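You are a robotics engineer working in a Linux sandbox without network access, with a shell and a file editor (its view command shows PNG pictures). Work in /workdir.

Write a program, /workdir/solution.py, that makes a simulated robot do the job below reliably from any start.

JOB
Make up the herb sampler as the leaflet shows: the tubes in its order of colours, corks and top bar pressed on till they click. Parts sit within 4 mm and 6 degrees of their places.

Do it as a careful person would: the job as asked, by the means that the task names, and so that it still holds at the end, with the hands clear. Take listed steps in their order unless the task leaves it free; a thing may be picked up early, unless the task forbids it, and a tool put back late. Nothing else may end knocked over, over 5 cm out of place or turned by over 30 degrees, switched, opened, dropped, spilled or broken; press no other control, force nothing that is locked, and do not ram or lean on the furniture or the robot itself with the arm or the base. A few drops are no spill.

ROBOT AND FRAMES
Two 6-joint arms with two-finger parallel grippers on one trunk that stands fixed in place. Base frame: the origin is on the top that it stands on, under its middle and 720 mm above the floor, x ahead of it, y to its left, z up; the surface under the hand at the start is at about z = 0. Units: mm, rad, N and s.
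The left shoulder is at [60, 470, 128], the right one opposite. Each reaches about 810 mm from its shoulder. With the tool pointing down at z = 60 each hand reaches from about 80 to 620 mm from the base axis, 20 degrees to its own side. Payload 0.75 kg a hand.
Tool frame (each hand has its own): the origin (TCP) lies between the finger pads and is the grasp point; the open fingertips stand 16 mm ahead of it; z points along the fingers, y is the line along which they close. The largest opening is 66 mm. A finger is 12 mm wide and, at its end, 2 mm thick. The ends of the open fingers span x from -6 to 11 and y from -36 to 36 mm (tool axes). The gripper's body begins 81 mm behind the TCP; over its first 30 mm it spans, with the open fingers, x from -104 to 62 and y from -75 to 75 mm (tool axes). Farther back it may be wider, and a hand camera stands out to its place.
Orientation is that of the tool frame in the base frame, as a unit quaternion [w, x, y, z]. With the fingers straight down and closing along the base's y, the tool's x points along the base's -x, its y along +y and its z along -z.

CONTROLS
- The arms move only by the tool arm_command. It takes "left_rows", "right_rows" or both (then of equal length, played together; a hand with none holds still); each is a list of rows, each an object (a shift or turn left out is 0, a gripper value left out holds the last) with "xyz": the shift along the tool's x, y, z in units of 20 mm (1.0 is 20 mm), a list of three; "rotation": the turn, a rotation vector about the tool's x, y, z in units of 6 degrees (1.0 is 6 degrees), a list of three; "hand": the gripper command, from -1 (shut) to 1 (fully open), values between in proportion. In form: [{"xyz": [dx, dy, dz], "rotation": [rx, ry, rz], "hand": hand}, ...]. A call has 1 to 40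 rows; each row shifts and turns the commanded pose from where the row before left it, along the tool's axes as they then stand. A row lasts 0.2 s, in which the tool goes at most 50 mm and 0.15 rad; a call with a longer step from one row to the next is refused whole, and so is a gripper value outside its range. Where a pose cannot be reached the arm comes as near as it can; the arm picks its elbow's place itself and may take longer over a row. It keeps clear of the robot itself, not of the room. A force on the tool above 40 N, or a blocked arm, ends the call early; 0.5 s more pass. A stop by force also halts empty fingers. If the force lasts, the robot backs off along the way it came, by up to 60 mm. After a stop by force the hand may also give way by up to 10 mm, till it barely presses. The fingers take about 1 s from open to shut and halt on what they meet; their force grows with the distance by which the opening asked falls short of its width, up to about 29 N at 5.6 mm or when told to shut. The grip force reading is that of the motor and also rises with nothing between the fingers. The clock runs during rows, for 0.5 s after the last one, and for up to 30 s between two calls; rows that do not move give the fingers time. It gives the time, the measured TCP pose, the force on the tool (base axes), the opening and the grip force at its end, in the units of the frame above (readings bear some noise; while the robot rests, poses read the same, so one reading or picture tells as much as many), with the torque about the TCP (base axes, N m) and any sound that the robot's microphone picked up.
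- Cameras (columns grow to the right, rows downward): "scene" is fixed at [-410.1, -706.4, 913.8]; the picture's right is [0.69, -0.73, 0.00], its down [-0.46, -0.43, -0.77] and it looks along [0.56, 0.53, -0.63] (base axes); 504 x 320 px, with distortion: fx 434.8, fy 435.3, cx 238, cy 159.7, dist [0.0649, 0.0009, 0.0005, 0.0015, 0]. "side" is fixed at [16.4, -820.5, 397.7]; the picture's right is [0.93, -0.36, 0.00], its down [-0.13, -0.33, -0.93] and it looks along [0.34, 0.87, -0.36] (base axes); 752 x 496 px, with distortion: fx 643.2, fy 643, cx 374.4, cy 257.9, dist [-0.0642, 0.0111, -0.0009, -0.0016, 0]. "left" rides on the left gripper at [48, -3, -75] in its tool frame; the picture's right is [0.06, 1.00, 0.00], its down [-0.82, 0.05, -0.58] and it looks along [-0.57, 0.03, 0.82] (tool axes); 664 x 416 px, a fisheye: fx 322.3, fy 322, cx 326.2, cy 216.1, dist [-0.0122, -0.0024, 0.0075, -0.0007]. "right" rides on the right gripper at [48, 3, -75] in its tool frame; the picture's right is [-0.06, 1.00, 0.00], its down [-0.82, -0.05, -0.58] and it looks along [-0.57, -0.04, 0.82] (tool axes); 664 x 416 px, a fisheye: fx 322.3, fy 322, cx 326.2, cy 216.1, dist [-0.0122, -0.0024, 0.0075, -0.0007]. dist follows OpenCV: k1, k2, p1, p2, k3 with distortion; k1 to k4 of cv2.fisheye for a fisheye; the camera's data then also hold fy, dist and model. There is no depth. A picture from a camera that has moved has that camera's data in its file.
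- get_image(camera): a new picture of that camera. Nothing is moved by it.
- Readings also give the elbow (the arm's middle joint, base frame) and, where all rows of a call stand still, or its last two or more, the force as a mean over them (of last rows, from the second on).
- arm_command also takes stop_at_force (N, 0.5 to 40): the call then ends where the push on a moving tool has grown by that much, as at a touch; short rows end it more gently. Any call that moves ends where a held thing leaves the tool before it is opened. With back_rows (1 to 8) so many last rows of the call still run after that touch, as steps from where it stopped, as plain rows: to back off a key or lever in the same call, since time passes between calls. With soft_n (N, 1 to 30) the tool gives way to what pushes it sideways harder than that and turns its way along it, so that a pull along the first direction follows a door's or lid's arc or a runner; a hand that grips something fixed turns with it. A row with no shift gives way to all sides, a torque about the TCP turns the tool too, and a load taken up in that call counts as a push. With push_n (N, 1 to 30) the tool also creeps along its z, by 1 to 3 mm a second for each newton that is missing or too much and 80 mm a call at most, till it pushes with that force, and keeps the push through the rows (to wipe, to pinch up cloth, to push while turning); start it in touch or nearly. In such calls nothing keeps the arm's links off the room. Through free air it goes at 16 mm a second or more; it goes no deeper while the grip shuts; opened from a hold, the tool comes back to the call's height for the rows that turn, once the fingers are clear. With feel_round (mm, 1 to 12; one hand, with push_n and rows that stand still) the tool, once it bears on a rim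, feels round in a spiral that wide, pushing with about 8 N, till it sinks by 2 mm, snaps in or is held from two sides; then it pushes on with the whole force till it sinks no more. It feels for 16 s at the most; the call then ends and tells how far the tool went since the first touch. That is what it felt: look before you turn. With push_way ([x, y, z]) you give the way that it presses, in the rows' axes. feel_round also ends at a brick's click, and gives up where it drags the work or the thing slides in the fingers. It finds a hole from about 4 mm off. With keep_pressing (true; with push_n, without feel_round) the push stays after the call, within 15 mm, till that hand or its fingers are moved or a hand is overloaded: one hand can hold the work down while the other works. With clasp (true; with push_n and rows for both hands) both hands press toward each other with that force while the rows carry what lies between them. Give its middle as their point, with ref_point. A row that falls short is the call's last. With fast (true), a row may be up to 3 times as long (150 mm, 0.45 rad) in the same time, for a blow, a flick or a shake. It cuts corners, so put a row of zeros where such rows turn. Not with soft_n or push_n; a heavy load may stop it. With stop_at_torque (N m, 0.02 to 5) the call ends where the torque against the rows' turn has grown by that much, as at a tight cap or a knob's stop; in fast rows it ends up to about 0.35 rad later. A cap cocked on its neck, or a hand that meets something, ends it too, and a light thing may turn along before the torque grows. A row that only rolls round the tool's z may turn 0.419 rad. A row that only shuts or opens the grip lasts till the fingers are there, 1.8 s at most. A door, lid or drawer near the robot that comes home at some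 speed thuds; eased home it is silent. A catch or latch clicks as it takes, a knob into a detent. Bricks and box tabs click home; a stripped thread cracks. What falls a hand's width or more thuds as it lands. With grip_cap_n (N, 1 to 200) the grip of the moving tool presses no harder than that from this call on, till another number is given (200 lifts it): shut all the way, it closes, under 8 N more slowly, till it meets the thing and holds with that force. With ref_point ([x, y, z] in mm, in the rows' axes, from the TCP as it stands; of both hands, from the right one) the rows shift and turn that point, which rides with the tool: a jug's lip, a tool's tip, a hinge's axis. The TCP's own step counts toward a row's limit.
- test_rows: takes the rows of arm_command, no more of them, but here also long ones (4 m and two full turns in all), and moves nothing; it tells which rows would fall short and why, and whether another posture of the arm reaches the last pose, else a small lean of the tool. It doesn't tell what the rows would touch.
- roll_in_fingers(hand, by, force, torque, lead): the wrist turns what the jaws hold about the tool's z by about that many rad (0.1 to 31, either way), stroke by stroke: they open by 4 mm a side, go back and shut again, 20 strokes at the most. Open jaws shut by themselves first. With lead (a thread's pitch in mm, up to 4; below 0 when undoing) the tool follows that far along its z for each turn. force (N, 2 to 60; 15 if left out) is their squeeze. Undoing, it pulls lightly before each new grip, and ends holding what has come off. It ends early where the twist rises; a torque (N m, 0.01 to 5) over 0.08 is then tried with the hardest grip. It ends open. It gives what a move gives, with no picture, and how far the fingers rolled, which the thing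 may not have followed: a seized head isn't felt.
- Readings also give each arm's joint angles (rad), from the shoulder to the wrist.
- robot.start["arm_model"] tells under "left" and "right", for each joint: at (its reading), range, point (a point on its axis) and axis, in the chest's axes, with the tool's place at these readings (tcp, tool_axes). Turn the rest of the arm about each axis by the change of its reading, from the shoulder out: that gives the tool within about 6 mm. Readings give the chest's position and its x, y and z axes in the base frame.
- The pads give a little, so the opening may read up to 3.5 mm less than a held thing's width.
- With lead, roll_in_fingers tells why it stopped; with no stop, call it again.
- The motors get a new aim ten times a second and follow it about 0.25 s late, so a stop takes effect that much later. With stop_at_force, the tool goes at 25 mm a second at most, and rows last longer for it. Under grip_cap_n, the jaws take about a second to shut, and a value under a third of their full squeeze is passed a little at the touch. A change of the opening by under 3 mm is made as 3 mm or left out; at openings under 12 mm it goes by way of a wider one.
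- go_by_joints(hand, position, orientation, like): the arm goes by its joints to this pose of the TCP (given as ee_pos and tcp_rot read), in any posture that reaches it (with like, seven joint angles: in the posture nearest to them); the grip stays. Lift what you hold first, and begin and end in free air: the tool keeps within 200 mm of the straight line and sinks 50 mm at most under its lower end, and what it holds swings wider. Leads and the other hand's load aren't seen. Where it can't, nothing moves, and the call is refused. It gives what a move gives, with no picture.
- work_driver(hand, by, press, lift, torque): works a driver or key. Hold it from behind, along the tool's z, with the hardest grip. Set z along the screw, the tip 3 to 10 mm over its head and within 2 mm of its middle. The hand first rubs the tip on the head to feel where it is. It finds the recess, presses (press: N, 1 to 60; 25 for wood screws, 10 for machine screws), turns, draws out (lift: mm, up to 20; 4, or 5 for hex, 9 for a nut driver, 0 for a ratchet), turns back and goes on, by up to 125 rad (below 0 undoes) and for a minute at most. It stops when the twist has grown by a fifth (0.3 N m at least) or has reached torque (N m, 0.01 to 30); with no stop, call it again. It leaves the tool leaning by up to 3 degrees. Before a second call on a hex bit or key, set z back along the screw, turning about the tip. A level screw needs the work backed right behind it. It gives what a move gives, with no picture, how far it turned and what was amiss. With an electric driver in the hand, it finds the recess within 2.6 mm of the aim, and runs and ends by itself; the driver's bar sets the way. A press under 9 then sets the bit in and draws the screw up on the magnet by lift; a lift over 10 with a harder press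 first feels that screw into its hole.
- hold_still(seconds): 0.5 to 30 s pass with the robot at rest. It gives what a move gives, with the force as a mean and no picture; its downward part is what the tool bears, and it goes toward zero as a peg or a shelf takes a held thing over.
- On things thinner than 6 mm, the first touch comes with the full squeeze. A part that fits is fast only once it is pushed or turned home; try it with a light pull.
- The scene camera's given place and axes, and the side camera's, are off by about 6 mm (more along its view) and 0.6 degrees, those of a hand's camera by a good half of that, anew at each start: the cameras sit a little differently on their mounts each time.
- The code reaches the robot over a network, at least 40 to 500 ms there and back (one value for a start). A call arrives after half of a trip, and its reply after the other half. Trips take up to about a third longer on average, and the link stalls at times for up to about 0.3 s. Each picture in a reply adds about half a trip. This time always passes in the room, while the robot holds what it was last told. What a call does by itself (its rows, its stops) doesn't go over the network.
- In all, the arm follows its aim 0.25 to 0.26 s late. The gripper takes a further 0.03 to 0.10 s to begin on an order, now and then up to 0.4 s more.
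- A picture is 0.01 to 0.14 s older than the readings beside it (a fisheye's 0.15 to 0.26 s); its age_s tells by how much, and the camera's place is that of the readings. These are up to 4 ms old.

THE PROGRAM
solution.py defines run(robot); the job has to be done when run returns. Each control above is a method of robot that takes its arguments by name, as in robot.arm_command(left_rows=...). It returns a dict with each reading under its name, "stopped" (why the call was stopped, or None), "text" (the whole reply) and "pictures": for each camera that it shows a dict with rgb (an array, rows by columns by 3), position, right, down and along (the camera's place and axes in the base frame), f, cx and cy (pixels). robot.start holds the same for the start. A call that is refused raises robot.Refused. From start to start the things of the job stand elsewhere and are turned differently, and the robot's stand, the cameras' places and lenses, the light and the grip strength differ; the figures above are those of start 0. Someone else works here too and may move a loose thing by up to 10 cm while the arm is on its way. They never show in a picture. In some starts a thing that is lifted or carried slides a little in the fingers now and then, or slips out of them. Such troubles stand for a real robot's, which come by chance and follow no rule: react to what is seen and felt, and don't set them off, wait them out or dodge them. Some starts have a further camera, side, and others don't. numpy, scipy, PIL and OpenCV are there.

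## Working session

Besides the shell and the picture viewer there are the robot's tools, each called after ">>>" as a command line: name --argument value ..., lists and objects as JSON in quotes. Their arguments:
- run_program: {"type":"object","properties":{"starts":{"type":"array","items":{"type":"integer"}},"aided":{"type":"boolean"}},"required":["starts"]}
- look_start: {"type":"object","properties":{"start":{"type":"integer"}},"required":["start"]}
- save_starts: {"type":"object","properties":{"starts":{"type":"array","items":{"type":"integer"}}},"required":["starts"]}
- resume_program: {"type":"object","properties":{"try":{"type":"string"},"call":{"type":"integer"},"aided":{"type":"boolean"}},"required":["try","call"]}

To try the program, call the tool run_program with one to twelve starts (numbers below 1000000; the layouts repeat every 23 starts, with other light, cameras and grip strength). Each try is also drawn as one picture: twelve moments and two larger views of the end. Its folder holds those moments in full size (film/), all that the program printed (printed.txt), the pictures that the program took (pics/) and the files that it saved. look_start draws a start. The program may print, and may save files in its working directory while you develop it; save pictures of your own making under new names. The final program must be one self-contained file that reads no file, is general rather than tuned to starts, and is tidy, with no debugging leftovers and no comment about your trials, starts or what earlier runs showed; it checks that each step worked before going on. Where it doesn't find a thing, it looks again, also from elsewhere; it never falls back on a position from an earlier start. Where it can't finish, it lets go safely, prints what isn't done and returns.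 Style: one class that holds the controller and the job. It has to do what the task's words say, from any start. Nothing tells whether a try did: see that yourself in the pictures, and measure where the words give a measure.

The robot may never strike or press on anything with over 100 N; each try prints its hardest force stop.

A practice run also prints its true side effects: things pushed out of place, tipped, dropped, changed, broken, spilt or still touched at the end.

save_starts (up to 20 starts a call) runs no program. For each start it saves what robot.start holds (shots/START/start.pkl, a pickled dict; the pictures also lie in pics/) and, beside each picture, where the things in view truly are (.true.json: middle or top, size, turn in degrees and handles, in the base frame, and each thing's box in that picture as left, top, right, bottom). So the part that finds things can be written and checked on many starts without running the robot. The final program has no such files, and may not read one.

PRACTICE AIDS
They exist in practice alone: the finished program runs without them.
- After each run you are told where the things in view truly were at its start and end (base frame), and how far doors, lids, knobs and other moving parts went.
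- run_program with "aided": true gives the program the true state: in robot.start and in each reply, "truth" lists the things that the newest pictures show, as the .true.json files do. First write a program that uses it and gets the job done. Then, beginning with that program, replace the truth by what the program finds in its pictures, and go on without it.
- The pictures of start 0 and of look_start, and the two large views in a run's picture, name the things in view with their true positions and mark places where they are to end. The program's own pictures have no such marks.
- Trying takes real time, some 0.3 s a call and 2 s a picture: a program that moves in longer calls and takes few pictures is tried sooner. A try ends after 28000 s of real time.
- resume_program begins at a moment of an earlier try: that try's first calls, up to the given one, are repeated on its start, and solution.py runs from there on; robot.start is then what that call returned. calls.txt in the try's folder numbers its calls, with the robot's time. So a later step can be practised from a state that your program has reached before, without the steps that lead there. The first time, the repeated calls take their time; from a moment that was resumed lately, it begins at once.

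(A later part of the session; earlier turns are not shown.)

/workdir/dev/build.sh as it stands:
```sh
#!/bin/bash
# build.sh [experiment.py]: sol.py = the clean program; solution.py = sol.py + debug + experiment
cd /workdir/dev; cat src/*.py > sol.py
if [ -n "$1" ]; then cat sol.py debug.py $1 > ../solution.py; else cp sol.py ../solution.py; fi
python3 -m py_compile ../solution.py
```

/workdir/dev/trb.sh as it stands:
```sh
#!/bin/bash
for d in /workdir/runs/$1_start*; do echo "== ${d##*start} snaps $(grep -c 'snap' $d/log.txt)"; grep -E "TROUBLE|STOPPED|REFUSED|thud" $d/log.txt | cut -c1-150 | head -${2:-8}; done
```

>>> run_program --starts '[70001,70002,70003,70004,70005,70006,70007,70008,70009,70010,70011,70012]'

```text
start 70001: the program ran to its end; ended at 936 s after 529 calls; force stops 0; side effects: none; picture: runs/051_start70001/film.png
truly, at the start (base frame, mm): teak tube stand middle [306.0, 23.0, 73.0], turned 100.0 degrees; moringa tube middle [389.0, 408.0, 61.0], turned -82.0 degrees; roselle tube middle [329.0, 399.0, 61.0], turned -82.0 degrees; lemongrass tube middle [405.0, 293.0, 61.0], turned -82.0 degrees; blue pea tube middle [338.0, 342.0, 61.0], turned -82.0 degrees; turmeric tube middle [346.0, 285.0, 61.0], turned -82.0 degrees; basil tube middle [397.0, 350.0, 61.0], turned -82.0 degrees; cork middle [266.0, -176.0, 13.0], turned 93.0 degrees; cork middle [320.0, -259.0, 18.0], turned 172.0 degrees; cork middle [308.0, -306.0, 18.0], turned 90.0 degrees; cork middle [380.0, -173.0, 18.0], turned -12.0 degrees; cork middle [368.0, -250.0, 18.0], turned 90.0 degrees; cork middle [366.0, -350.0, 14.0], turned 0.0 degrees; top bar middle [456.0, -126.0, 8.0], turned -79.0 degrees; small parts board middle [338.0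, -250.0, 3.0], turned -90.0 degrees; filling block middle [367.0, 346.0, 13.0], turned -82.0 degrees
truly, at the end (base frame, mm): teak tube stand middle [306.0, 23.0, 73.0], turned 100.0 degrees; moringa tube middle [324.0, -81.0, 65.0], turned -136.0 degrees; roselle tube middle [316.0, -40.0, 65.0], turned -133.0 degrees; lemongrass tube middle [310.0, 2.0, 65.0], turned -115.0 degrees; blue pea tube middle [302.0, 44.0, 65.0], turned -122.0 degrees; turmeric tube middle [294.0, 85.0, 65.0], turned -114.0 degrees; basil tube middle [287.0, 125.0, 65.0], turned -135.0 degrees; cork middle [294.0, 85.0, 121.0], turned 120.0 degrees; cork middle [324.0, -81.0, 121.0], turned -156.0 degrees; cork middle [302.0, 44.0, 121.0], turned 127.0 degrees; cork middle [310.0, 2.0, 121.0], turned -14.0 degrees; cork middle [316.0, -40.0, 121.0], turned 111.0 degrees; cork middle [287.0, 125.0, 121.0], turned 89.0 degrees; top bar middle [306.0, 23.0, 142.0], turned -80.0 degrees; filling block middle [366.0, 346.0, 13.0], turned -82.0 degrees; tea towel middle [347.0, -479.0, 15.0], its own corners [[223.0, -441.0, 1.0], [210.0, -563.0, 1.0], [485.0, -576.0, 1.0], [499.0, -434.0, 1.0]], 44% lying open

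start 70002: the program ran to its end; ended at 916 s after 479 calls; force stops 0; side effects: none; picture: runs/051_start70002/film.png
truly, at the start (base frame, mm): teak tube stand middle [330.0, -3.0, 73.0], turned -89.0 degrees; moringa tube middle [403.0, 326.0, 61.0], turned -89.0 degrees; roselle tube middle [343.0, 326.0, 61.0], turned -89.0 degrees; lemongrass tube middle [404.0, 210.0, 61.0], turned -89.0 degrees; blue pea tube middle [344.0, 268.0, 61.0], turned -89.0 degrees; turmeric tube middle [344.0, 210.0, 61.0], turned -89.0 degrees; basil tube middle [404.0, 268.0, 61.0], turned -89.0 degrees; cork middle [322.0, -231.0, 18.0], turned -138.0 degrees; cork middle [269.0, -343.0, 12.0], turned -176.0 degrees; cork middle [319.0, -399.0, 13.0], turned -156.0 degrees; cork middle [368.0, -244.0, 18.0], turned 90.0 degrees; cork middle [368.0, -300.0, 18.0], turned 90.0 degrees; cork middle [368.0, -356.0, 18.0], turned 90.0 degrees; top bar middle [446.0, -15.0, 8.0], turned -96.0 degrees; small parts board middle [338.0, -300.0, 3.0], turned -90.0 degrees; filling block middle [374.0, 268.0, 13.0], turned -89.0 degrees
truly, at the end (base frame, mm): teak tube stand middle [330.0, -3.0, 73.0], turned -89.0 degrees; moringa tube middle [329.0, 101.0, 65.0], turned -145.0 degrees; roselle tube middle [329.0, 59.0, 65.0], turned -121.0 degrees; lemongrass tube middle [331.0, 18.0, 65.0], turned -111.0 degrees; blue pea tube middle [330.0, -24.0, 65.0], turned -126.0 degrees; turmeric tube middle [331.0, -67.0, 65.0], turned -105.0 degrees; basil tube middle [332.0, -109.0, 65.0], turned -133.0 degrees; cork middle [330.0, -24.0, 121.0], turned -106.0 degrees; cork middle [331.0, 18.0, 121.0], turned -146.0 degrees; cork middle [329.0, 101.0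, 121.0], turned 33.0 degrees; cork middle [331.0, -67.0, 121.0], turned 114.0 degrees; cork middle [332.0, -109.0, 121.0], turned 122.0 degrees; cork middle [329.0, 59.0, 121.0], turned 129.0 degrees; top bar middle [330.0, -3.0, 142.0], turned -89.0 degrees; small parts board middle [338.0, -300.0, 3.0], turned -90.0 degrees; filling block middle [374.0, 268.0, 13.0], turned -89.0 degrees

start 70003: the program ran to its end; ended at 792 s after 479 calls; force stops 0; side effects: none; picture: runs/051_start70003/film.png
truly, at the start (base frame, mm): teak tube stand middle [340.0, 37.0, 73.0], turned -92.0 degrees; moringa tube middle [361.0, 402.0, 61.0], turned -88.0 degrees; roselle tube middle [301.0, 399.0, 61.0], turned -88.0 degrees; lemongrass tube middle [366.0, 286.0, 61.0], turned -88.0 degrees; blue pea tube middle [303.0, 341.0, 61.0], turned -88.0 degrees; turmeric tube middle [306.0, 283.0, 61.0], turned -88.0 degrees; basil tube middle [363.0, 344.0, 61.0], turned -88.0 degrees; cork middle [296.0, -215.0, 18.0], turned 98.0 degrees; cork middle [293.0, -283.0, 18.0], turned -24.0 degrees; cork middle [312.0, -326.0, 18.0], turned 98.0 degrees; cork middle [355.0, -207.0, 18.0], turned 98.0 degrees; cork middle [383.0, -254.0, 18.0], turned 12.0 degrees; cork middle [371.0, -318.0, 18.0], turned 98.0 degrees; top bar middle [444.0, 98.0, 8.0], turned -83.0 degrees; small parts board middle [334.0, -267.0, 3.0], turned -82.0 degrees; filling block middle [333.0, 343.0, 13.0], turned -88.0 degrees
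truly, at the end (base frame, mm): teak tube stand middle [340.0, 37.0, 73.0], turned -92.0 degrees; moringa tube middle [344.0, 142.0, 65.0], turned -152.0 degrees; roselle tube middle [343.0, 100.0, 65.0], turned -133.0 degrees; lemongrass tube middle [341.0, 58.0, 65.0], turned -118.0 degrees; blue pea tube middle [340.0, 16.0, 65.0], turned -136.0 degrees; turmeric tube middle [338.0, -25.0, 65.0], turned -97.0 degrees; basil tube middle [338.0, -68.0, 65.0], turned -127.0 degrees; cork middle [338.0, -25.0, 121.0], turned 109.0 degrees; cork middle [341.0, 58.0, 121.0], turned -49.0 degrees; cork middle [344.0, 142.0, 121.0], turned 109.0 degrees; cork middle [340.0, 16.0, 121.0], turned 130.0 degrees; cork middle [338.0, -68.0, 121.0], turned 36.0 degrees; cork middle [343.0, 100.0, 121.0], turned 143.0 degrees; top bar middle [340.0, 37.0, 142.0], turned -92.0 degrees; filling block middle [331.0, 343.0, 13.0], turned -87.0 degrees; tea towel middle [347.0, -479.0, 15.0], its own corners [[223.0, -441.0, 1.0], [210.0, -563.0, 1.0], [485.0, -576.0, 1.0], [500.0, -434.0, 1.0]], 44% lying open

start 70004: the program ran to its end; ended at 834 s after 498 calls; force stops 0; side effects: none; picture: runs/051_start70004/film.png
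truly, at the start (base frame, mm): teak tube stand middle [324.0, 59.0, 73.0], turned -85.0 degrees; moringa tube middle [368.0, 406.0, 61.0], turned -74.0 degrees; roselle tube middle [310.0, 390.0, 61.0], turned -74.0 degrees; lemongrass tube middle [400.0, 295.0, 61.0], turned -74.0 degrees; blue pea tube middle [326.0, 334.0, 61.0], turned -74.0 degrees; turmeric tube middle [342.0, 278.0, 61.0], turned -74.0 degrees; basil tube middle [384.0, 351.0, 61.0], turned -74.0 degrees; cork middle [290.0, -137.0, 13.0], turned 167.0 degrees; cork middle [291.0, -240.0, 18.0], turned 83.0 degrees; cork middle [315.0, -341.0, 12.0], turned -175.0 degrees; cork middle [341.0, -169.0, 18.0], turned -165.0 degrees; cork middle [351.0, -247.0, 18.0], turned 83.0 degrees; cork middle [385.0, -302.0, 13.0], turned 107.0 degrees; top bar middle [444.0, 55.0, 8.0], turned -86.0 degrees; small parts board middle [321.0, -244.0, 3.0], turned -97.0 degrees; filling block middle [355.0, 342.0, 13.0], turned -74.0 degrees
truly, at the end (base frame, mm): teak tube stand middle [324.0, 59.0, 73.0], turned -85.0 degrees; moringa tube middle [315.0, 164.0, 65.0], turned -133.0 degrees; roselle tube middle [319.0, 122.0, 65.0], turned -111.0 degrees; lemongrass tube middle [322.0, 80.0, 65.0], turned -102.0 degrees; blue pea tube middle [326.0, 38.0, 65.0], turned -101.0 degrees; turmeric tube middle [330.0, -4.0, 65.0], turned -96.0 degrees; basil tube middle [333.0, -46.0, 65.0], turned -107.0 degrees; cork middle [319.0, 122.0, 121.0], turned -170.0 degrees; cork middle [330.0, -4.0, 121.0], turned 103.0 degrees; cork middle [322.0, 80.0, 121.0], turned -62.0 degrees; cork middle [326.0, 38.0, 121.0], turned -146.0 degrees; cork middle [333.0, -46.0, 121.0], turned 110.0 degrees; cork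 middle [315.0, 164.0, 121.0], turned -124.0 degrees; top bar middle [324.0, 59.0, 142.0], turned -85.0 degrees; filling block middle [355.0, 342.0, 13.0], turned -74.0 degrees; tea towel middle [347.0, -479.0, 15.0], its own corners [[223.0, -441.0, 1.0], [210.0, -563.0, 1.0], [485.0, -576.0, 1.0], [500.0, -434.0, 1.0]], 44% lying open

start 70005: the program ran to its end; ended at 781 s after 507 calls; force stops 1, the hardest at 40 N; side effects: none; picture: runs/051_start70005/film.png
truly, at the start (base frame, mm): teak tube stand middle [286.0, -22.0, 73.0], turned -65.0 degrees; moringa tube middle [389.0, 319.0, 61.0], turned -105.0 degrees; roselle tube middle [331.0, 334.0, 61.0], turned -105.0 degrees; lemongrass tube middle [359.0, 207.0, 61.0], turned -105.0 degrees; blue pea tube middle [316.0, 278.0, 61.0], turned -105.0 degrees; turmeric tube middle [301.0, 222.0, 61.0], turned -105.0 degrees; basil tube middle [374.0, 263.0, 61.0], turned -105.0 degrees; cork middle [303.0, -214.0, 12.0], turned 95.0 degrees; cork middle [288.0, -317.0, 14.0], turned -105.0 degrees; cork middle [352.0, -351.0, 18.0], turned 168.0 degrees; cork middle [407.0, -247.0, 18.0], turned 83.0 degrees; cork middle [401.0, -302.0, 18.0], turned 83.0 degrees; cork middle [377.0, -391.0, 12.0], turned -91.0 degrees; top bar middle [439.0, 5.0, 8.0], turned -94.0 degrees; small parts board middle [371.0, -299.0, 3.0], turned -97.0 degrees; filling block middle [345.0, 270.0, 13.0], turned -105.0 degrees
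truly, at the end (base frame, mm): teak tube stand middle [286.0, -22.0, 73.0], turned -65.0 degrees; moringa tube middle [241.0, 73.0, 65.0], turned -144.0 degrees; roselle tube middle [259.0, 36.0, 65.0], turned -143.0 degrees; lemongrass tube middle [277.0, -2.0, 65.0], turned -129.0 degrees; blue pea tube middle [295.0, -40.0, 65.0], turned -133.0 degrees; turmeric tube middle [313.0, -78.0, 65.0], turned -154.0 degrees; basil tube middle [330.0, -117.0, 65.0], turned -139.0 degrees; cork middle [295.0, -40.0, 121.0], turned 133.0 degrees; cork middle [241.0, 73.0, 121.0], turned 53.0 degrees; cork middle [277.0, -2.0, 121.0], turned -114.0 degrees; cork middle [313.0, -78.0, 121.0], turned 120.0 degrees; cork middle [330.0, -117.0, 121.0], turned 142.0 degrees; cork middle [259.0, 36.0, 121.0], turned 40.0 degrees; top bar middle [286.0, -22.0, 142.0], turned -65.0 degrees; filling block middle [345.0, 271.0, 13.0], turned -105.0 degrees; small parts board middle [371.0, -299.0, 3.0], turned -97.0 degrees

start 70006: the program ran to its end; ended at 1069 s after 585 calls; force stops 0; side effects: none; picture: runs/051_start70006/film.png
truly, at the start (base frame, mm): teak tube stand middle [352.0, 26.0, 73.0], turned -102.0 degrees; moringa tube middle [354.0, 403.0, 61.0], turned -63.0 degrees; roselle tube middle [300.0, 376.0, 61.0], turned -63.0 degrees; lemongrass tube middle [406.0, 300.0, 61.0], turned -63.0 degrees; blue pea tube middle [327.0, 324.0, 61.0], turned -63.0 degrees; turmeric tube middle [353.0, 273.0, 61.0], turned -63.0 degrees; basil tube middle [380.0, 352.0, 61.0], turned -63.0 degrees; cork middle [308.0, -194.0, 18.0], turned 90.0 degrees; cork middle [320.0, -256.0, 18.0], turned 141.0 degrees; cork middle [298.0, -356.0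, 13.0], turned 2.0 degrees; cork middle [377.0, -145.0, 13.0], turned -18.0 degrees; cork middle [413.0, -225.0, 14.0], turned -78.0 degrees; cork middle [368.0, -306.0, 18.0], turned 90.0 degrees; top bar middle [463.0, -135.0, 8.0], turned -87.0 degrees; small parts board middle [338.0, -250.0, 3.0], turned -90.0 degrees; sampler leaflet middle [611.0, -80.0, 133.0], turned -88.0 degrees
truly, at the end (base frame, mm): teak tube stand middle [352.0, 26.0, 73.0], turned -102.0 degrees; moringa tube middle [373.0, 129.0, 65.0], turned -136.0 degrees; roselle tube middle [365.0, 88.0, 65.0], turned -113.0 degrees; lemongrass tube middle [357.0, 47.0, 65.0], turned -93.0 degrees; blue pea tube middle [348.0, 6.0, 65.0], turned -121.0 degrees; turmeric tube middle [339.0, -36.0, 65.0], turned -86.0 degrees; basil tube middle [331.0, -77.0, 65.0], turned -130.0 degrees; cork middle [348.0, 6.0, 121.0], turned 105.0 degrees; cork middle [339.0, -36.0, 121.0], turned 163.0 degrees; cork middle [373.0, 129.0, 121.0], turned -39.0 degrees; cork middle [357.0, 47.0, 121.0], turned 49.0 degrees; cork middle [365.0, 88.0, 121.0], turned -42.0 degrees; cork middle [331.0, -77.0, 121.0], turned 111.0 degrees; top bar middle [352.0, 26.0, 142.0], turned -102.0 degrees; filling block middle [353.0, 338.0, 13.0], turned -63.0 degrees; tea towel middle [347.0, -479.0, 15.0], its own corners [[223.0, -441.0, 1.0], [210.0, -563.0, 1.0], [485.0, -576.0, 1.0], [500.0, -434.0, 1.0]], 44% lying open

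start 70007: the program ran to its end; ended at 942 s after 530 calls; force stops 0; side effects: none; picture: runs/051_start70007/film.png
truly, at the start (base frame, mm): teak tube stand middle [283.0, 67.0, 73.0], turned -104.0 degrees; moringa tube middle [378.0, 392.0, 61.0], turned -94.0 degrees; roselle tube middle [318.0, 396.0, 61.0], turned -94.0 degrees; lemongrass tube middle [370.0, 276.0, 61.0], turned -94.0 degrees; blue pea tube middle [314.0, 338.0, 61.0], turned -94.0 degrees; turmeric tube middle [310.0, 280.0, 61.0], turned -94.0 degrees; basil tube middle [374.0, 334.0, 61.0], turned -94.0 degrees; cork middle [294.0, -207.0, 18.0], turned 23.0 degrees; cork middle [310.0, -255.0, 18.0], turned 87.0 degrees; cork middle [255.0, -318.0, 13.0], turned -89.0 degrees; cork middle [372.0, -202.0, 18.0], turned 87.0 degrees; cork middle [386.0, -244.0, 18.0], turned 5.0 degrees; cork middle [410.0, -353.0, 13.0], turned -131.0 degrees; top bar middle [443.0, 14.0, 8.0], turned -88.0 degrees; small parts board middle [340.0, -256.0, 3.0], turned -93.0 degrees; sampler leaflet middle [595.0, -34.0, 133.0], turned -86.0 degrees
truly, at the end (base frame, mm): teak tube stand middle [283.0, 67.0, 73.0], turned -104.0 degrees; moringa tube middle [307.0, 169.0, 65.0], turned -170.0 degrees; roselle tube middle [298.0, 128.0, 65.0], turned -152.0 degrees; lemongrass tube middle [288.0, 87.0, 65.0], turned -129.0 degrees; blue pea tube middle [278.0, 46.0, 65.0], turned -160.0 degrees; turmeric tube middle [268.0, 5.0, 65.0], turned -117.0 degrees; basil tube middle [257.0, -35.0, 65.0], turned -147.0 degrees; cork middle [268.0, 5.0, 121.0], turned 20.0 degrees; cork middle [288.0, 87.0, 121.0], turned 124.0 degrees; cork middle [298.0, 128.0, 121.0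], turned -27.0 degrees; cork middle [278.0, 46.0, 121.0], turned 63.0 degrees; cork middle [257.0, -35.0, 121.0], turned 31.0 degrees; cork middle [307.0, 169.0, 121.0], turned 107.0 degrees; top bar middle [283.0, 67.0, 142.0], turned -104.0 degrees; filling block middle [343.0, 336.0, 13.0], turned -94.0 degrees; tea towel middle [347.0, -479.0, 15.0], its own corners [[223.0, -441.0, 1.0], [210.0, -563.0, 1.0], [485.0, -576.0, 1.0], [500.0, -434.0, 1.0]], 44% lying open

start 70008: the program ran to its end; ended at 844 s after 510 calls; force stops 0; side effects: none; picture: runs/051_start70008/film.png
truly, at the start (base frame, mm): teak tube stand middle [327.0, 44.0, 73.0], turned -94.0 degrees; moringa tube middle [368.0, 373.0, 61.0], turned -90.0 degrees; roselle tube middle [308.0, 373.0, 61.0], turned -90.0 degrees; lemongrass tube middle [368.0, 257.0, 61.0], turned -90.0 degrees; blue pea tube middle [308.0, 315.0, 61.0], turned -90.0 degrees; turmeric tube middle [308.0, 257.0, 61.0], turned -90.0 degrees; basil tube middle [368.0, 315.0, 61.0], turned -90.0 degrees; cork middle [287.0, -147.0, 12.0], turned 85.0 degrees; cork middle [303.0, -265.0, 18.0], turned 99.0 degrees; cork middle [269.0, -345.0, 13.0], turned -70.0 degrees; cork middle [366.0, -195.0, 18.0], turned -34.0 degrees; cork middle [362.0, -255.0, 18.0], turned 99.0 degrees; cork middle [424.0, -341.0, 13.0], turned 54.0 degrees; top bar middle [443.0, 130.0, 8.0], turned -87.0 degrees; small parts board middle [332.0, -260.0, 3.0], turned -81.0 degrees; filling block middle [338.0, 315.0, 13.0], turned -90.0 degrees
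truly, at the end (base frame, mm): teak tube stand middle [327.0, 44.0, 73.0], turned -94.0 degrees; moringa tube middle [334.0, 149.0, 65.0], turned -152.0 degrees; roselle tube middle [331.0, 107.0, 65.0], turned -133.0 degrees; lemongrass tube middle [328.0, 65.0, 65.0], turned -118.0 degrees; blue pea tube middle [325.0, 23.0, 65.0], turned -137.0 degrees; turmeric tube middle [323.0, -19.0, 65.0], turned -98.0 degrees; basil tube middle [320.0, -61.0, 65.0], turned -127.0 degrees; cork middle [325.0, 23.0, 121.0], turned 26.0 degrees; cork middle [328.0, 65.0, 121.0], turned 128.0 degrees; cork middle [334.0, 149.0, 121.0], turned 25.0 degrees; cork middle [323.0, -19.0, 121.0], turned -22.0 degrees; cork middle [320.0, -61.0, 121.0], turned 119.0 degrees; cork middle [331.0, 107.0, 121.0], turned 161.0 degrees; top bar middle [327.0, 44.0, 142.0], turned -94.0 degrees; filling block middle [338.0, 315.0, 13.0], turned -90.0 degrees; tea towel middle [347.0, -479.0, 15.0], its own corners [[223.0, -441.0, 1.0], [210.0, -563.0, 1.0], [485.0, -576.0, 1.0], [500.0, -434.0, 1.0]], 44% lying open

start 70009: the program ran to its end; ended at 901 s after 526 calls; force stops 0; side effects: none; picture: runs/051_start70009/film.png
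truly, at the start (base frame, mm): teak tube stand middle [354.0, 17.0, 73.0], turned -92.0 degrees; moringa tube middle [379.0, 409.0, 61.0], turned -80.0 degrees; roselle tube middle [320.0, 399.0, 61.0], turned -80.0 degrees; lemongrass tube middle [399.0, 295.0, 61.0], turned -80.0 degrees; blue pea tube middle [330.0, 342.0, 61.0], turned -80.0 degrees; turmeric tube middle [340.0, 284.0, 61.0], turned -80.0 degrees; basil tube middle [389.0, 352.0, 61.0], turned -80.0 degrees; cork middle [287.0, -191.0, 18.0], turned 41.0 degrees; cork middle [404.0, -313.0, 12.0], turned 161.0 degrees; cork middle [301.0, -346.0, 13.0], turned -2.0 degrees; cork middle [337.0, -195.0, 18.0], turned -79.0 degrees; cork middle [420.0, -198.0, 13.0], turned 82.0 degrees; cork middle [353.0, -294.0, 18.0], turned 4.0 degrees; top bar middle [435.0, 29.0, 8.0], turned -89.0 degrees; small parts board middle [338.0, -250.0, 3.0], turned -90.0 degrees; sampler leaflet middle [606.0, -61.0, 133.0], turned -91.0 degrees
truly, at the end (base frame, mm): teak tube stand middle [340.0, 66.0, 73.0], turned -92.0 degrees; moringa tube middle [344.0, 171.0, 65.0], turned -147.0 degrees; roselle tube middle [342.0, 129.0, 65.0], turned -127.0 degrees; lemongrass tube middle [340.0, 87.0, 65.0], turned -100.0 degrees; blue pea tube middle [339.0, 45.0, 65.0], turned -132.0 degrees; turmeric tube middle [337.0, 3.0, 65.0], turned -93.0 degrees; basil tube middle [336.0, -39.0, 65.0], turned -122.0 degrees; cork middle [339.0, 45.0, 121.0], turned 63.0 degrees; cork middle [340.0, 87.0, 121.0], turned 178.0 degrees; cork middle [344.0, 171.0, 121.0], turned 19.0 degrees; cork middle [337.0, 3.0, 121.0], turned -66.0 degrees; cork middle [342.0, 129.0, 121.0], turned -119.0 degrees; cork middle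 [336.0, -39.0, 121.0], turned 31.0 degrees; top bar middle [340.0, 66.0, 142.0], turned -92.0 degrees; filling block middle [359.0, 347.0, 13.0], turned -80.0 degrees; tea towel middle [347.0, -479.0, 15.0], its own corners [[223.0, -441.0, 1.0], [210.0, -563.0, 1.0], [485.0, -576.0, 1.0], [499.0, -434.0, 1.0]], 44% lying open

start 70010: the program ran to its end; ended at 885 s after 482 calls; force stops 0; side effects: none; picture: runs/051_start70010/film.png
truly, at the start (base frame, mm): teak tube stand middle [334.0, 23.0, 73.0], turned -88.0 degrees; moringa tube middle [405.0, 388.0, 61.0], turned -101.0 degrees; roselle tube middle [346.0, 399.0, 61.0], turned -101.0 degrees; lemongrass tube middle [383.0, 274.0, 61.0], turned -101.0 degrees; blue pea tube middle [335.0, 342.0, 61.0], turned -101.0 degrees; turmeric tube middle [324.0, 285.0, 61.0], turned -101.0 degrees; basil tube middle [394.0, 331.0, 61.0], turned -101.0 degrees; cork middle [280.0, -201.0, 18.0], turned 46.0 degrees; cork middle [404.0, -254.0, 12.0], turned 11.0 degrees; cork middle [305.0, -322.0, 18.0], turned 97.0 degrees; cork middle [361.0, -206.0, 18.0], turned 97.0 degrees; cork middle [361.0, -299.0, 18.0], turned 31.0 degrees; cork middle [375.0, -355.0, 13.0], turned 29.0 degrees; top bar middle [438.0, 32.0, 8.0], turned -88.0 degrees; small parts board middle [338.0, -265.0, 3.0], turned -83.0 degrees; sampler leaflet middle [583.0, 83.0, 133.0], turned -92.0 degrees
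truly, at the end (base frame, mm): teak tube stand middle [334.0, 23.0, 73.0], turned -88.0 degrees; moringa tube middle [331.0, 128.0, 65.0], turned -161.0 degrees; roselle tube middle [332.0, 85.0, 65.0], turned -144.0 degrees; lemongrass tube middle [334.0, 44.0, 65.0], turned -126.0 degrees; blue pea tube middle [336.0, 2.0, 65.0], turned -148.0 degrees; turmeric tube middle [338.0, -41.0, 65.0], turned -138.0 degrees; basil tube middle [339.0, -82.0, 65.0], turned -136.0 degrees; cork middle [336.0, 2.0, 121.0], turned 55.0 degrees; cork middle [339.0, -82.0, 121.0], turned 41.0 degrees; cork middle [332.0, 85.0, 121.0], turned 97.0 degrees; cork middle [338.0, -41.0, 121.0], turned 119.0 degrees; cork middle [334.0, 44.0, 121.0], turned 78.0 degrees; cork middle [331.0, 128.0, 121.0], turned -114.0 degrees; top bar middle [334.0, 23.0, 142.0], turned -88.0 degrees; filling block middle [364.0, 337.0, 13.0], turned -101.0 degrees; tea towel middle [347.0, -479.0, 15.0], its own corners [[223.0, -441.0, 1.0], [210.0, -563.0, 1.0], [485.0, -576.0, 1.0], [499.0, -434.0, 1.0]], 44% lying open

start 70011: the program ran to its end; ended at 832 s after 509 calls; force stops 0; side effects: none; picture: runs/051_start70011/film.png
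truly, at the start (base frame, mm): teak tube stand middle [335.0, -33.0, 73.0], turned -93.0 degrees; moringa tube middle [386.0, 327.0, 61.0], turned -105.0 degrees; roselle tube middle [328.0, 343.0, 61.0], turned -105.0 degrees; lemongrass tube middle [357.0, 215.0, 61.0], turned -105.0 degrees; blue pea tube middle [314.0, 287.0, 61.0], turned -105.0 degrees; turmeric tube middle [299.0, 231.0, 61.0], turned -105.0 degrees; basil tube middle [371.0, 271.0, 61.0], turned -105.0 degrees; cork middle [264.0, -238.0, 13.0], turned 90.0 degrees; cork middle [308.0, -300.0, 18.0], turned 90.0 degrees; cork middle [308.0, -356.0, 18.0], turned 90.0 degrees; cork middle [410.0, -219.0, 13.0], turned -63.0 degrees; cork middle [368.0, -300.0, 18.0], turned 90.0 degrees; cork middle [403.0, -385.0, 12.0], turned -89.0 degrees; top bar middle [422.0, -6.0, 8.0], turned -88.0 degrees; small parts board middle [338.0, -300.0, 3.0], turned -90.0 degrees; sampler leaflet middle [595.0, 17.0, 133.0], turned -83.0 degrees
truly, at the end (base frame, mm): teak tube stand middle [335.0, -33.0, 73.0], turned -93.0 degrees; moringa tube middle [340.0, 72.0, 65.0], turned -160.0 degrees; roselle tube middle [338.0, 31.0, 65.0], turned -143.0 degrees; lemongrass tube middle [335.0, -11.0, 65.0], turned -142.0 degrees; blue pea tube middle [334.0, -54.0, 65.0], turned -148.0 degrees; turmeric tube middle [331.0, -95.0, 65.0], turned -153.0 degrees; basil tube middle [329.0, -137.0, 65.0], turned -166.0 degrees; cork middle [340.0, 72.0, 121.0], turned -157.0 degrees; cork middle [334.0, -54.0, 121.0], turned 112.0 degrees; cork middle [329.0, -137.0, 121.0], turned 121.0 degrees; cork middle [338.0, 31.0, 121.0], turned 24.0 degrees; cork middle [331.0, -95.0, 121.0], turned 118.0 degrees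; cork middle [335.0, -11.0, 121.0], turned 13.0 degrees; top bar middle [335.0, -33.0, 142.0], turned -93.0 degrees; small parts board middle [338.0, -300.0, 3.0], turned -90.0 degrees; filling block middle [342.0, 279.0, 13.0], turned -105.0 degrees

start 70012: the program ran to its end; ended at 895 s after 494 calls; force stops 0; side effects: none; picture: runs/051_start70012/film.png
truly, at the start (base frame, mm): teak tube stand middle [313.0, -10.0, 73.0], turned 88.0 degrees; moringa tube middle [370.0, 336.0, 61.0], turned -84.0 degrees; roselle tube middle [310.0, 330.0, 61.0], turned -84.0 degrees; lemongrass tube middle [381.0, 220.0, 61.0], turned -84.0 degrees; blue pea tube middle [316.0, 272.0, 61.0], turned -84.0 degrees; turmeric tube middle [322.0, 214.0, 61.0], turned -84.0 degrees; basil tube middle [376.0, 278.0, 61.0], turned -84.0 degrees; cork middle [290.0, -252.0, 18.0], turned 151.0 degrees; cork middle [286.0, -308.0, 18.0], turned -117.0 degrees; cork middle [337.0, -383.0, 18.0], turned 120.0 degrees; cork middle [414.0, -268.0, 13.0], turned -95.0 degrees; cork middle [367.0, -323.0, 18.0], turned 90.0 degrees; cork middle [388.0, -386.0, 18.0], turned -179.0 degrees; top bar middle [446.0, -20.0, 8.0], turned 96.0 degrees; filling block middle [346.0, 275.0, 13.0], turned -84.0 degrees; small parts board middle [337.0, -323.0, 3.0], turned -90.0 degrees
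truly, at the end (base frame, mm): teak tube stand middle [313.0, -10.0, 73.0], turned 88.0 degrees; moringa tube middle [310.0, -115.0, 65.0], turned -137.0 degrees; roselle tube middle [312.0, -73.0, 65.0], turned -117.0 degrees; lemongrass tube middle [312.0, -31.0, 65.0], turned -138.0 degrees; blue pea tube middle [313.0, 11.0, 65.0], turned -109.0 degrees; turmeric tube middle [315.0, 52.0, 65.0], turned -101.0 degrees; basil tube middle [316.0, 94.0, 65.0], turned -130.0 degrees; cork middle [312.0, -31.0, 121.0], turned 165.0 degrees; cork middle [312.0, -73.0, 121.0], turned -95.0 degrees; cork middle [313.0, 11.0, 121.0], turned -168.0 degrees; cork middle [316.0, 94.0, 121.0], turned -16.0 degrees; cork middle [310.0, -115.0, 121.0], turned 123.0 degrees; cork middle [315.0, 52.0, 121.0], turned -77.0 degrees; top bar middle [313.0, -10.0, 142.0], turned 88.0 degrees; small parts board middle [337.0, -323.0, 3.0], turned -90.0 degrees; filling block middle [345.0, 275.0, 13.0], turned -84.0 degrees
```

```bash
cd /workdir/dev; ./trb.sh 051 | cut -c1-140; ./build.sh; cmp ../solution.py final_047.py && echo "clean in place"
```

```text
== 70001 snaps 7
[474 845s] STOPPED arm_command stopped in row 5 (right hand): the held thing left the tool; the commanded pose is now the measured one
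[474 845s] TROUBLE in carry R [[306.2, 24.5, 134.0] [306.2, 24.5, 134.0]] 30 0.50 : the top bar has slipped out of the fingers
== 70002 snaps 7
== 70003 snaps 7
== 70004 snaps 7
== 70005 snaps 7
[487 752s] STOPPED arm_command stopped in row 4 (left hand): the force on the tool passed its limit at 40 N (the readings are from after the
[488 754s] TROUBLE in thumb top bar 0 : stopped in row 4 (left hand): the force on the tool passed its limit at 40 N (the readings are from 
== 70006 snaps 7
== 70007 snaps 7
== 70008 snaps 7
== 70009 snaps 7
[417 709s] TROUBLE in set_down R [24] : the cork cannot be set down
== 70010 snaps 7
== 70011 snaps 7
[145 235s] TROUBLE in insert L [-105.0, 0.0, 10.0] : the stand is not where it was
== 70012 snaps 7
[124 222s] TROUBLE in take tube([373.9, 222.8, 56.7] t0) plan(L [-98, 18, 0, 0] c3) : the tube is not where it was
clean in place
```

```bash
cd /workdir; cmp solution.py dev/final_047.py && echo same; wc -l solution.py; ls; sed -n 1,80p solution.py
```

```text
same
1906 solution.py
__pycache__
dev
pics
runs
shots
solution.py
start0
"""Makes up the herb sampler: six tubes in the leaflet's order, six corks, the top bar.

The hand cameras do all the measuring. Outlines of the known parts are fitted to the edges in
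their pictures, and every sighting of the stand also calibrates the arm that took it.
Lengths are in mm and angles in rad; a pose is a 4 x 4 matrix in the base frame.
"""
from itertools import chain, product
from types import SimpleNamespace

import cv2
import numpy as np
from scipy import ndimage
from scipy.optimize import linear_sum_assignment
from scipy.spatial.transform import Rotation


# The kit. Each part has its origin in the middle of its underside and its z upward.
STAND_HALF, STAND_FOOT, STAND_TOP = (152.0, 40.0), 2.5, 40.0
STAND_PLAY = np.diag(np.square([0.5, 0.5, 0.7, 0.0025, 0.0025, 0.002]))
HOLES, HOLE_RADIUS, HOLE_FLOOR = 42.0 * (np.arange(6) - 2.5), 12.6, 10.0
POST_X, POST_RADIUS, POST_TOP = 138.0, 7.0, 134.0
PEG_RADIUS, PEG_TOP = 4.0, 146.0
TUBE_LENGTH, TUBE_BORE, HERB_TOP = 110.0, 10.7, 92.0
SLEEVE, SLEEVE_RADIUS = (44.0, 84.0), 12.7
PLUG_LENGTH, PLUG_RADIUS, PLUG_END = 11.0, 10.1, 8.35
CORK_HEIGHT, CORK_RADIUS = 22.8, 13.45
CORK_SEAT = HOLE_FLOOR + TUBE_LENGTH - PLUG_LENGTH
# How a cork rests on the level, and how with one end on the edge of the board.
CORK_TILTS, CORK_PROPPED = np.radians([0, 68, 92, 180]), np.radians([50, 110])
BAR_HALF, BAR_HEIGHT = (152.0, 15.0), 16.0
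TRAY_FLOOR, BLOCK_HALF = 6.0, np.array([85.0, 55.0, 13.0])
# How a fallen tube may rest: on what level, with what tilt and toward where.
TUBE_RESTS = [(z, 0, 0) for z in (0, TRAY_FLOOR, HOLE_FLOOR, 2 * BLOCK_HALF[2], STAND_TOP)]
TUBE_RESTS += product((0, 2 * BLOCK_HALF[2], STAND_TOP), [np.pi / 2], np.radians(np.arange(0, 360, 12)))
TUBE_RESTS += product([TRAY_FLOOR], np.radians([25, 45, 70, 112]), np.radians(np.arange(0, 360, 15)))
TABLE = (30, -540), (550, 1140)
# The leaflet leans away along its x. LEAFLET_ROW are the first and last sleeve of its finished picture.
LEAFLET_LENGTH, LEAFLET_WIDTH, LEAFLET_SLOPE = 328.0, 420.0, np.radians(54)
LEAFLET_ROW = np.array([(48.0, 65.0, 66.0), (40.0, -20.0, 55.0)])

# The robot.
JOINTS = [0, 1, 3, 4, 5, 6]
FINE_JOINTS = [1, 3, 4, 5]
STIFFNESS = np.array([43.0, 265.0, 227.0, 10.0, 37.0, 10.4]) * 1000
SURPLUS = 0.01
WRIST_REACH, ELBOW_FOLD = 596.0, 2.8
FULL_OPENING = 66.0
PAD, TIP = np.array([3.5, 0.0, 10.5]), np.array([7.0, 0.0, 15.8])
CAMERA, CLEAR_SIGHT = np.array([48.0, 0.0, -75.0]), np.array([-0.24, 0.0, 0.97])
FINGER_EDGES = (((12.6, 10.6, -4.2), (8.4, 2.4, 15.8), 14),
                ((8.4, 0.0, 15.8), (-1.2, 0.0, 15.8), 6),
                ((-1.2, 0.0, 15.8), (-16.0, 4.1, -24.2), 20))
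FINGER_BORDER = np.array([(-40, 11, -72), (-16, 4.1, -24.2), (-1.2, 0, 15.8), (8.4, 0, 15.8),
                          (8.4, 2.4, 15.8), (15, 16, -17), (21, 20, -30), (22, 60, -32), (22, 200, -32)])
# Balls (x, y, z, radius) that fill a shut finger, and the rest of the hand.
FINGER_BALLS = np.array([(1, 1.5, 14, 2.2), (6.5, 1.5, 14, 2.2), (-1, 3.5, 6, 3.5), (8, 3.5, 6, 3.5),
                         (-3, 6.5, -5, 5), (9.5, 6.5, -5, 5), (-6, 10.5, -18, 7), (12.5, 10.5, -18, 7),
                         (-8, 15, -33, 9.5), (17, 15, -33, 9.5), (-9, 17, -50, 10.5), (8, 17, -50, 10.5),
                         (26, 17, -50, 10.5), (-3, 17, -66, 10), (18, 17, -66, 10)])
HAND_BALLS = np.array([(x, y, -88, 15) for x in (-10, 17) for y in np.linspace(-62, 62, 9)]
                      + [(46, 0, -81, 16), (-45, 0, -112, 20), (-86, 6, -109, 20), (-86, -6, -109, 20),
                         (-75, 0, -135, 25), (0, 0, -135, 40), (0, 0, -190, 45)])
POLE = (60.0, 0.0), 42.0
BODY_MARGIN, CLUTTER_HEIGHT = 8.0, 38.0
# Grips to choose from; how much wider than a part the fingers open, and how far it is first lifted.
LEANS, ROLLS = np.radians([-48, -42, -34, -22, -10, 0, 10, 18, 26, 34, 42, 50]), np.radians([0, -7, 7, -13, 13])
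BAR_GRIPS = (0, 50, -50, 90, -90, 120, -120, 144, -144)
TAKE, LET_GO, LIFT = 19.0, 13.0, 36.0
STEEPEST = 0.95
PRESSES = (5, 10, 14, 18, 21, 24, 26, 28)
# Where the left hand looks from: x, y, z, facing and lean (degrees). The right hand's are mirrored.
PARKING = (290, 370, 240, 0, 0)
STAND_VIEWS = ((250, 90, 250, 0, 0), (310, 150, 220, -50, 0), (200, 50, 200, -10, 15), (250, 250, 240, -10, 0))
LEAFLET_VIEWS = ((370, 60, 200, 0, 40), (250, 90, 250, 0, 0), (370, 190, 200, 0, 40),
                 (320, 10, 200, -15, 35), (330, 300, 200, -10, 35))
TABLE_VIEWS = ((310, 330, 250, 0, 0), (250, 350, 230, 0, 15), (380, 210, 220, 0, 0), (300, 440, 230, -40, 10),
               (380, 350, 220, -20, 0), (260, 230, 230, 30, 10), (310, 150, 220, -50, 0), (250, 90, 250, 0, 0),
               (370, 40, 210, -10, 22), (190, 230, 230, -30, 0), (190, 90, 230, -70, 0), (430, 150, 210, -80, 10))
# The same in the stand's frame, for watching the top bar.
BAR_VIEWS = ((150, 65, 235, 0, 22), (180, 70, 235, -12, 24), (210, 75, 240, -25, 25), (200, 110, 230, -20, 32),
```

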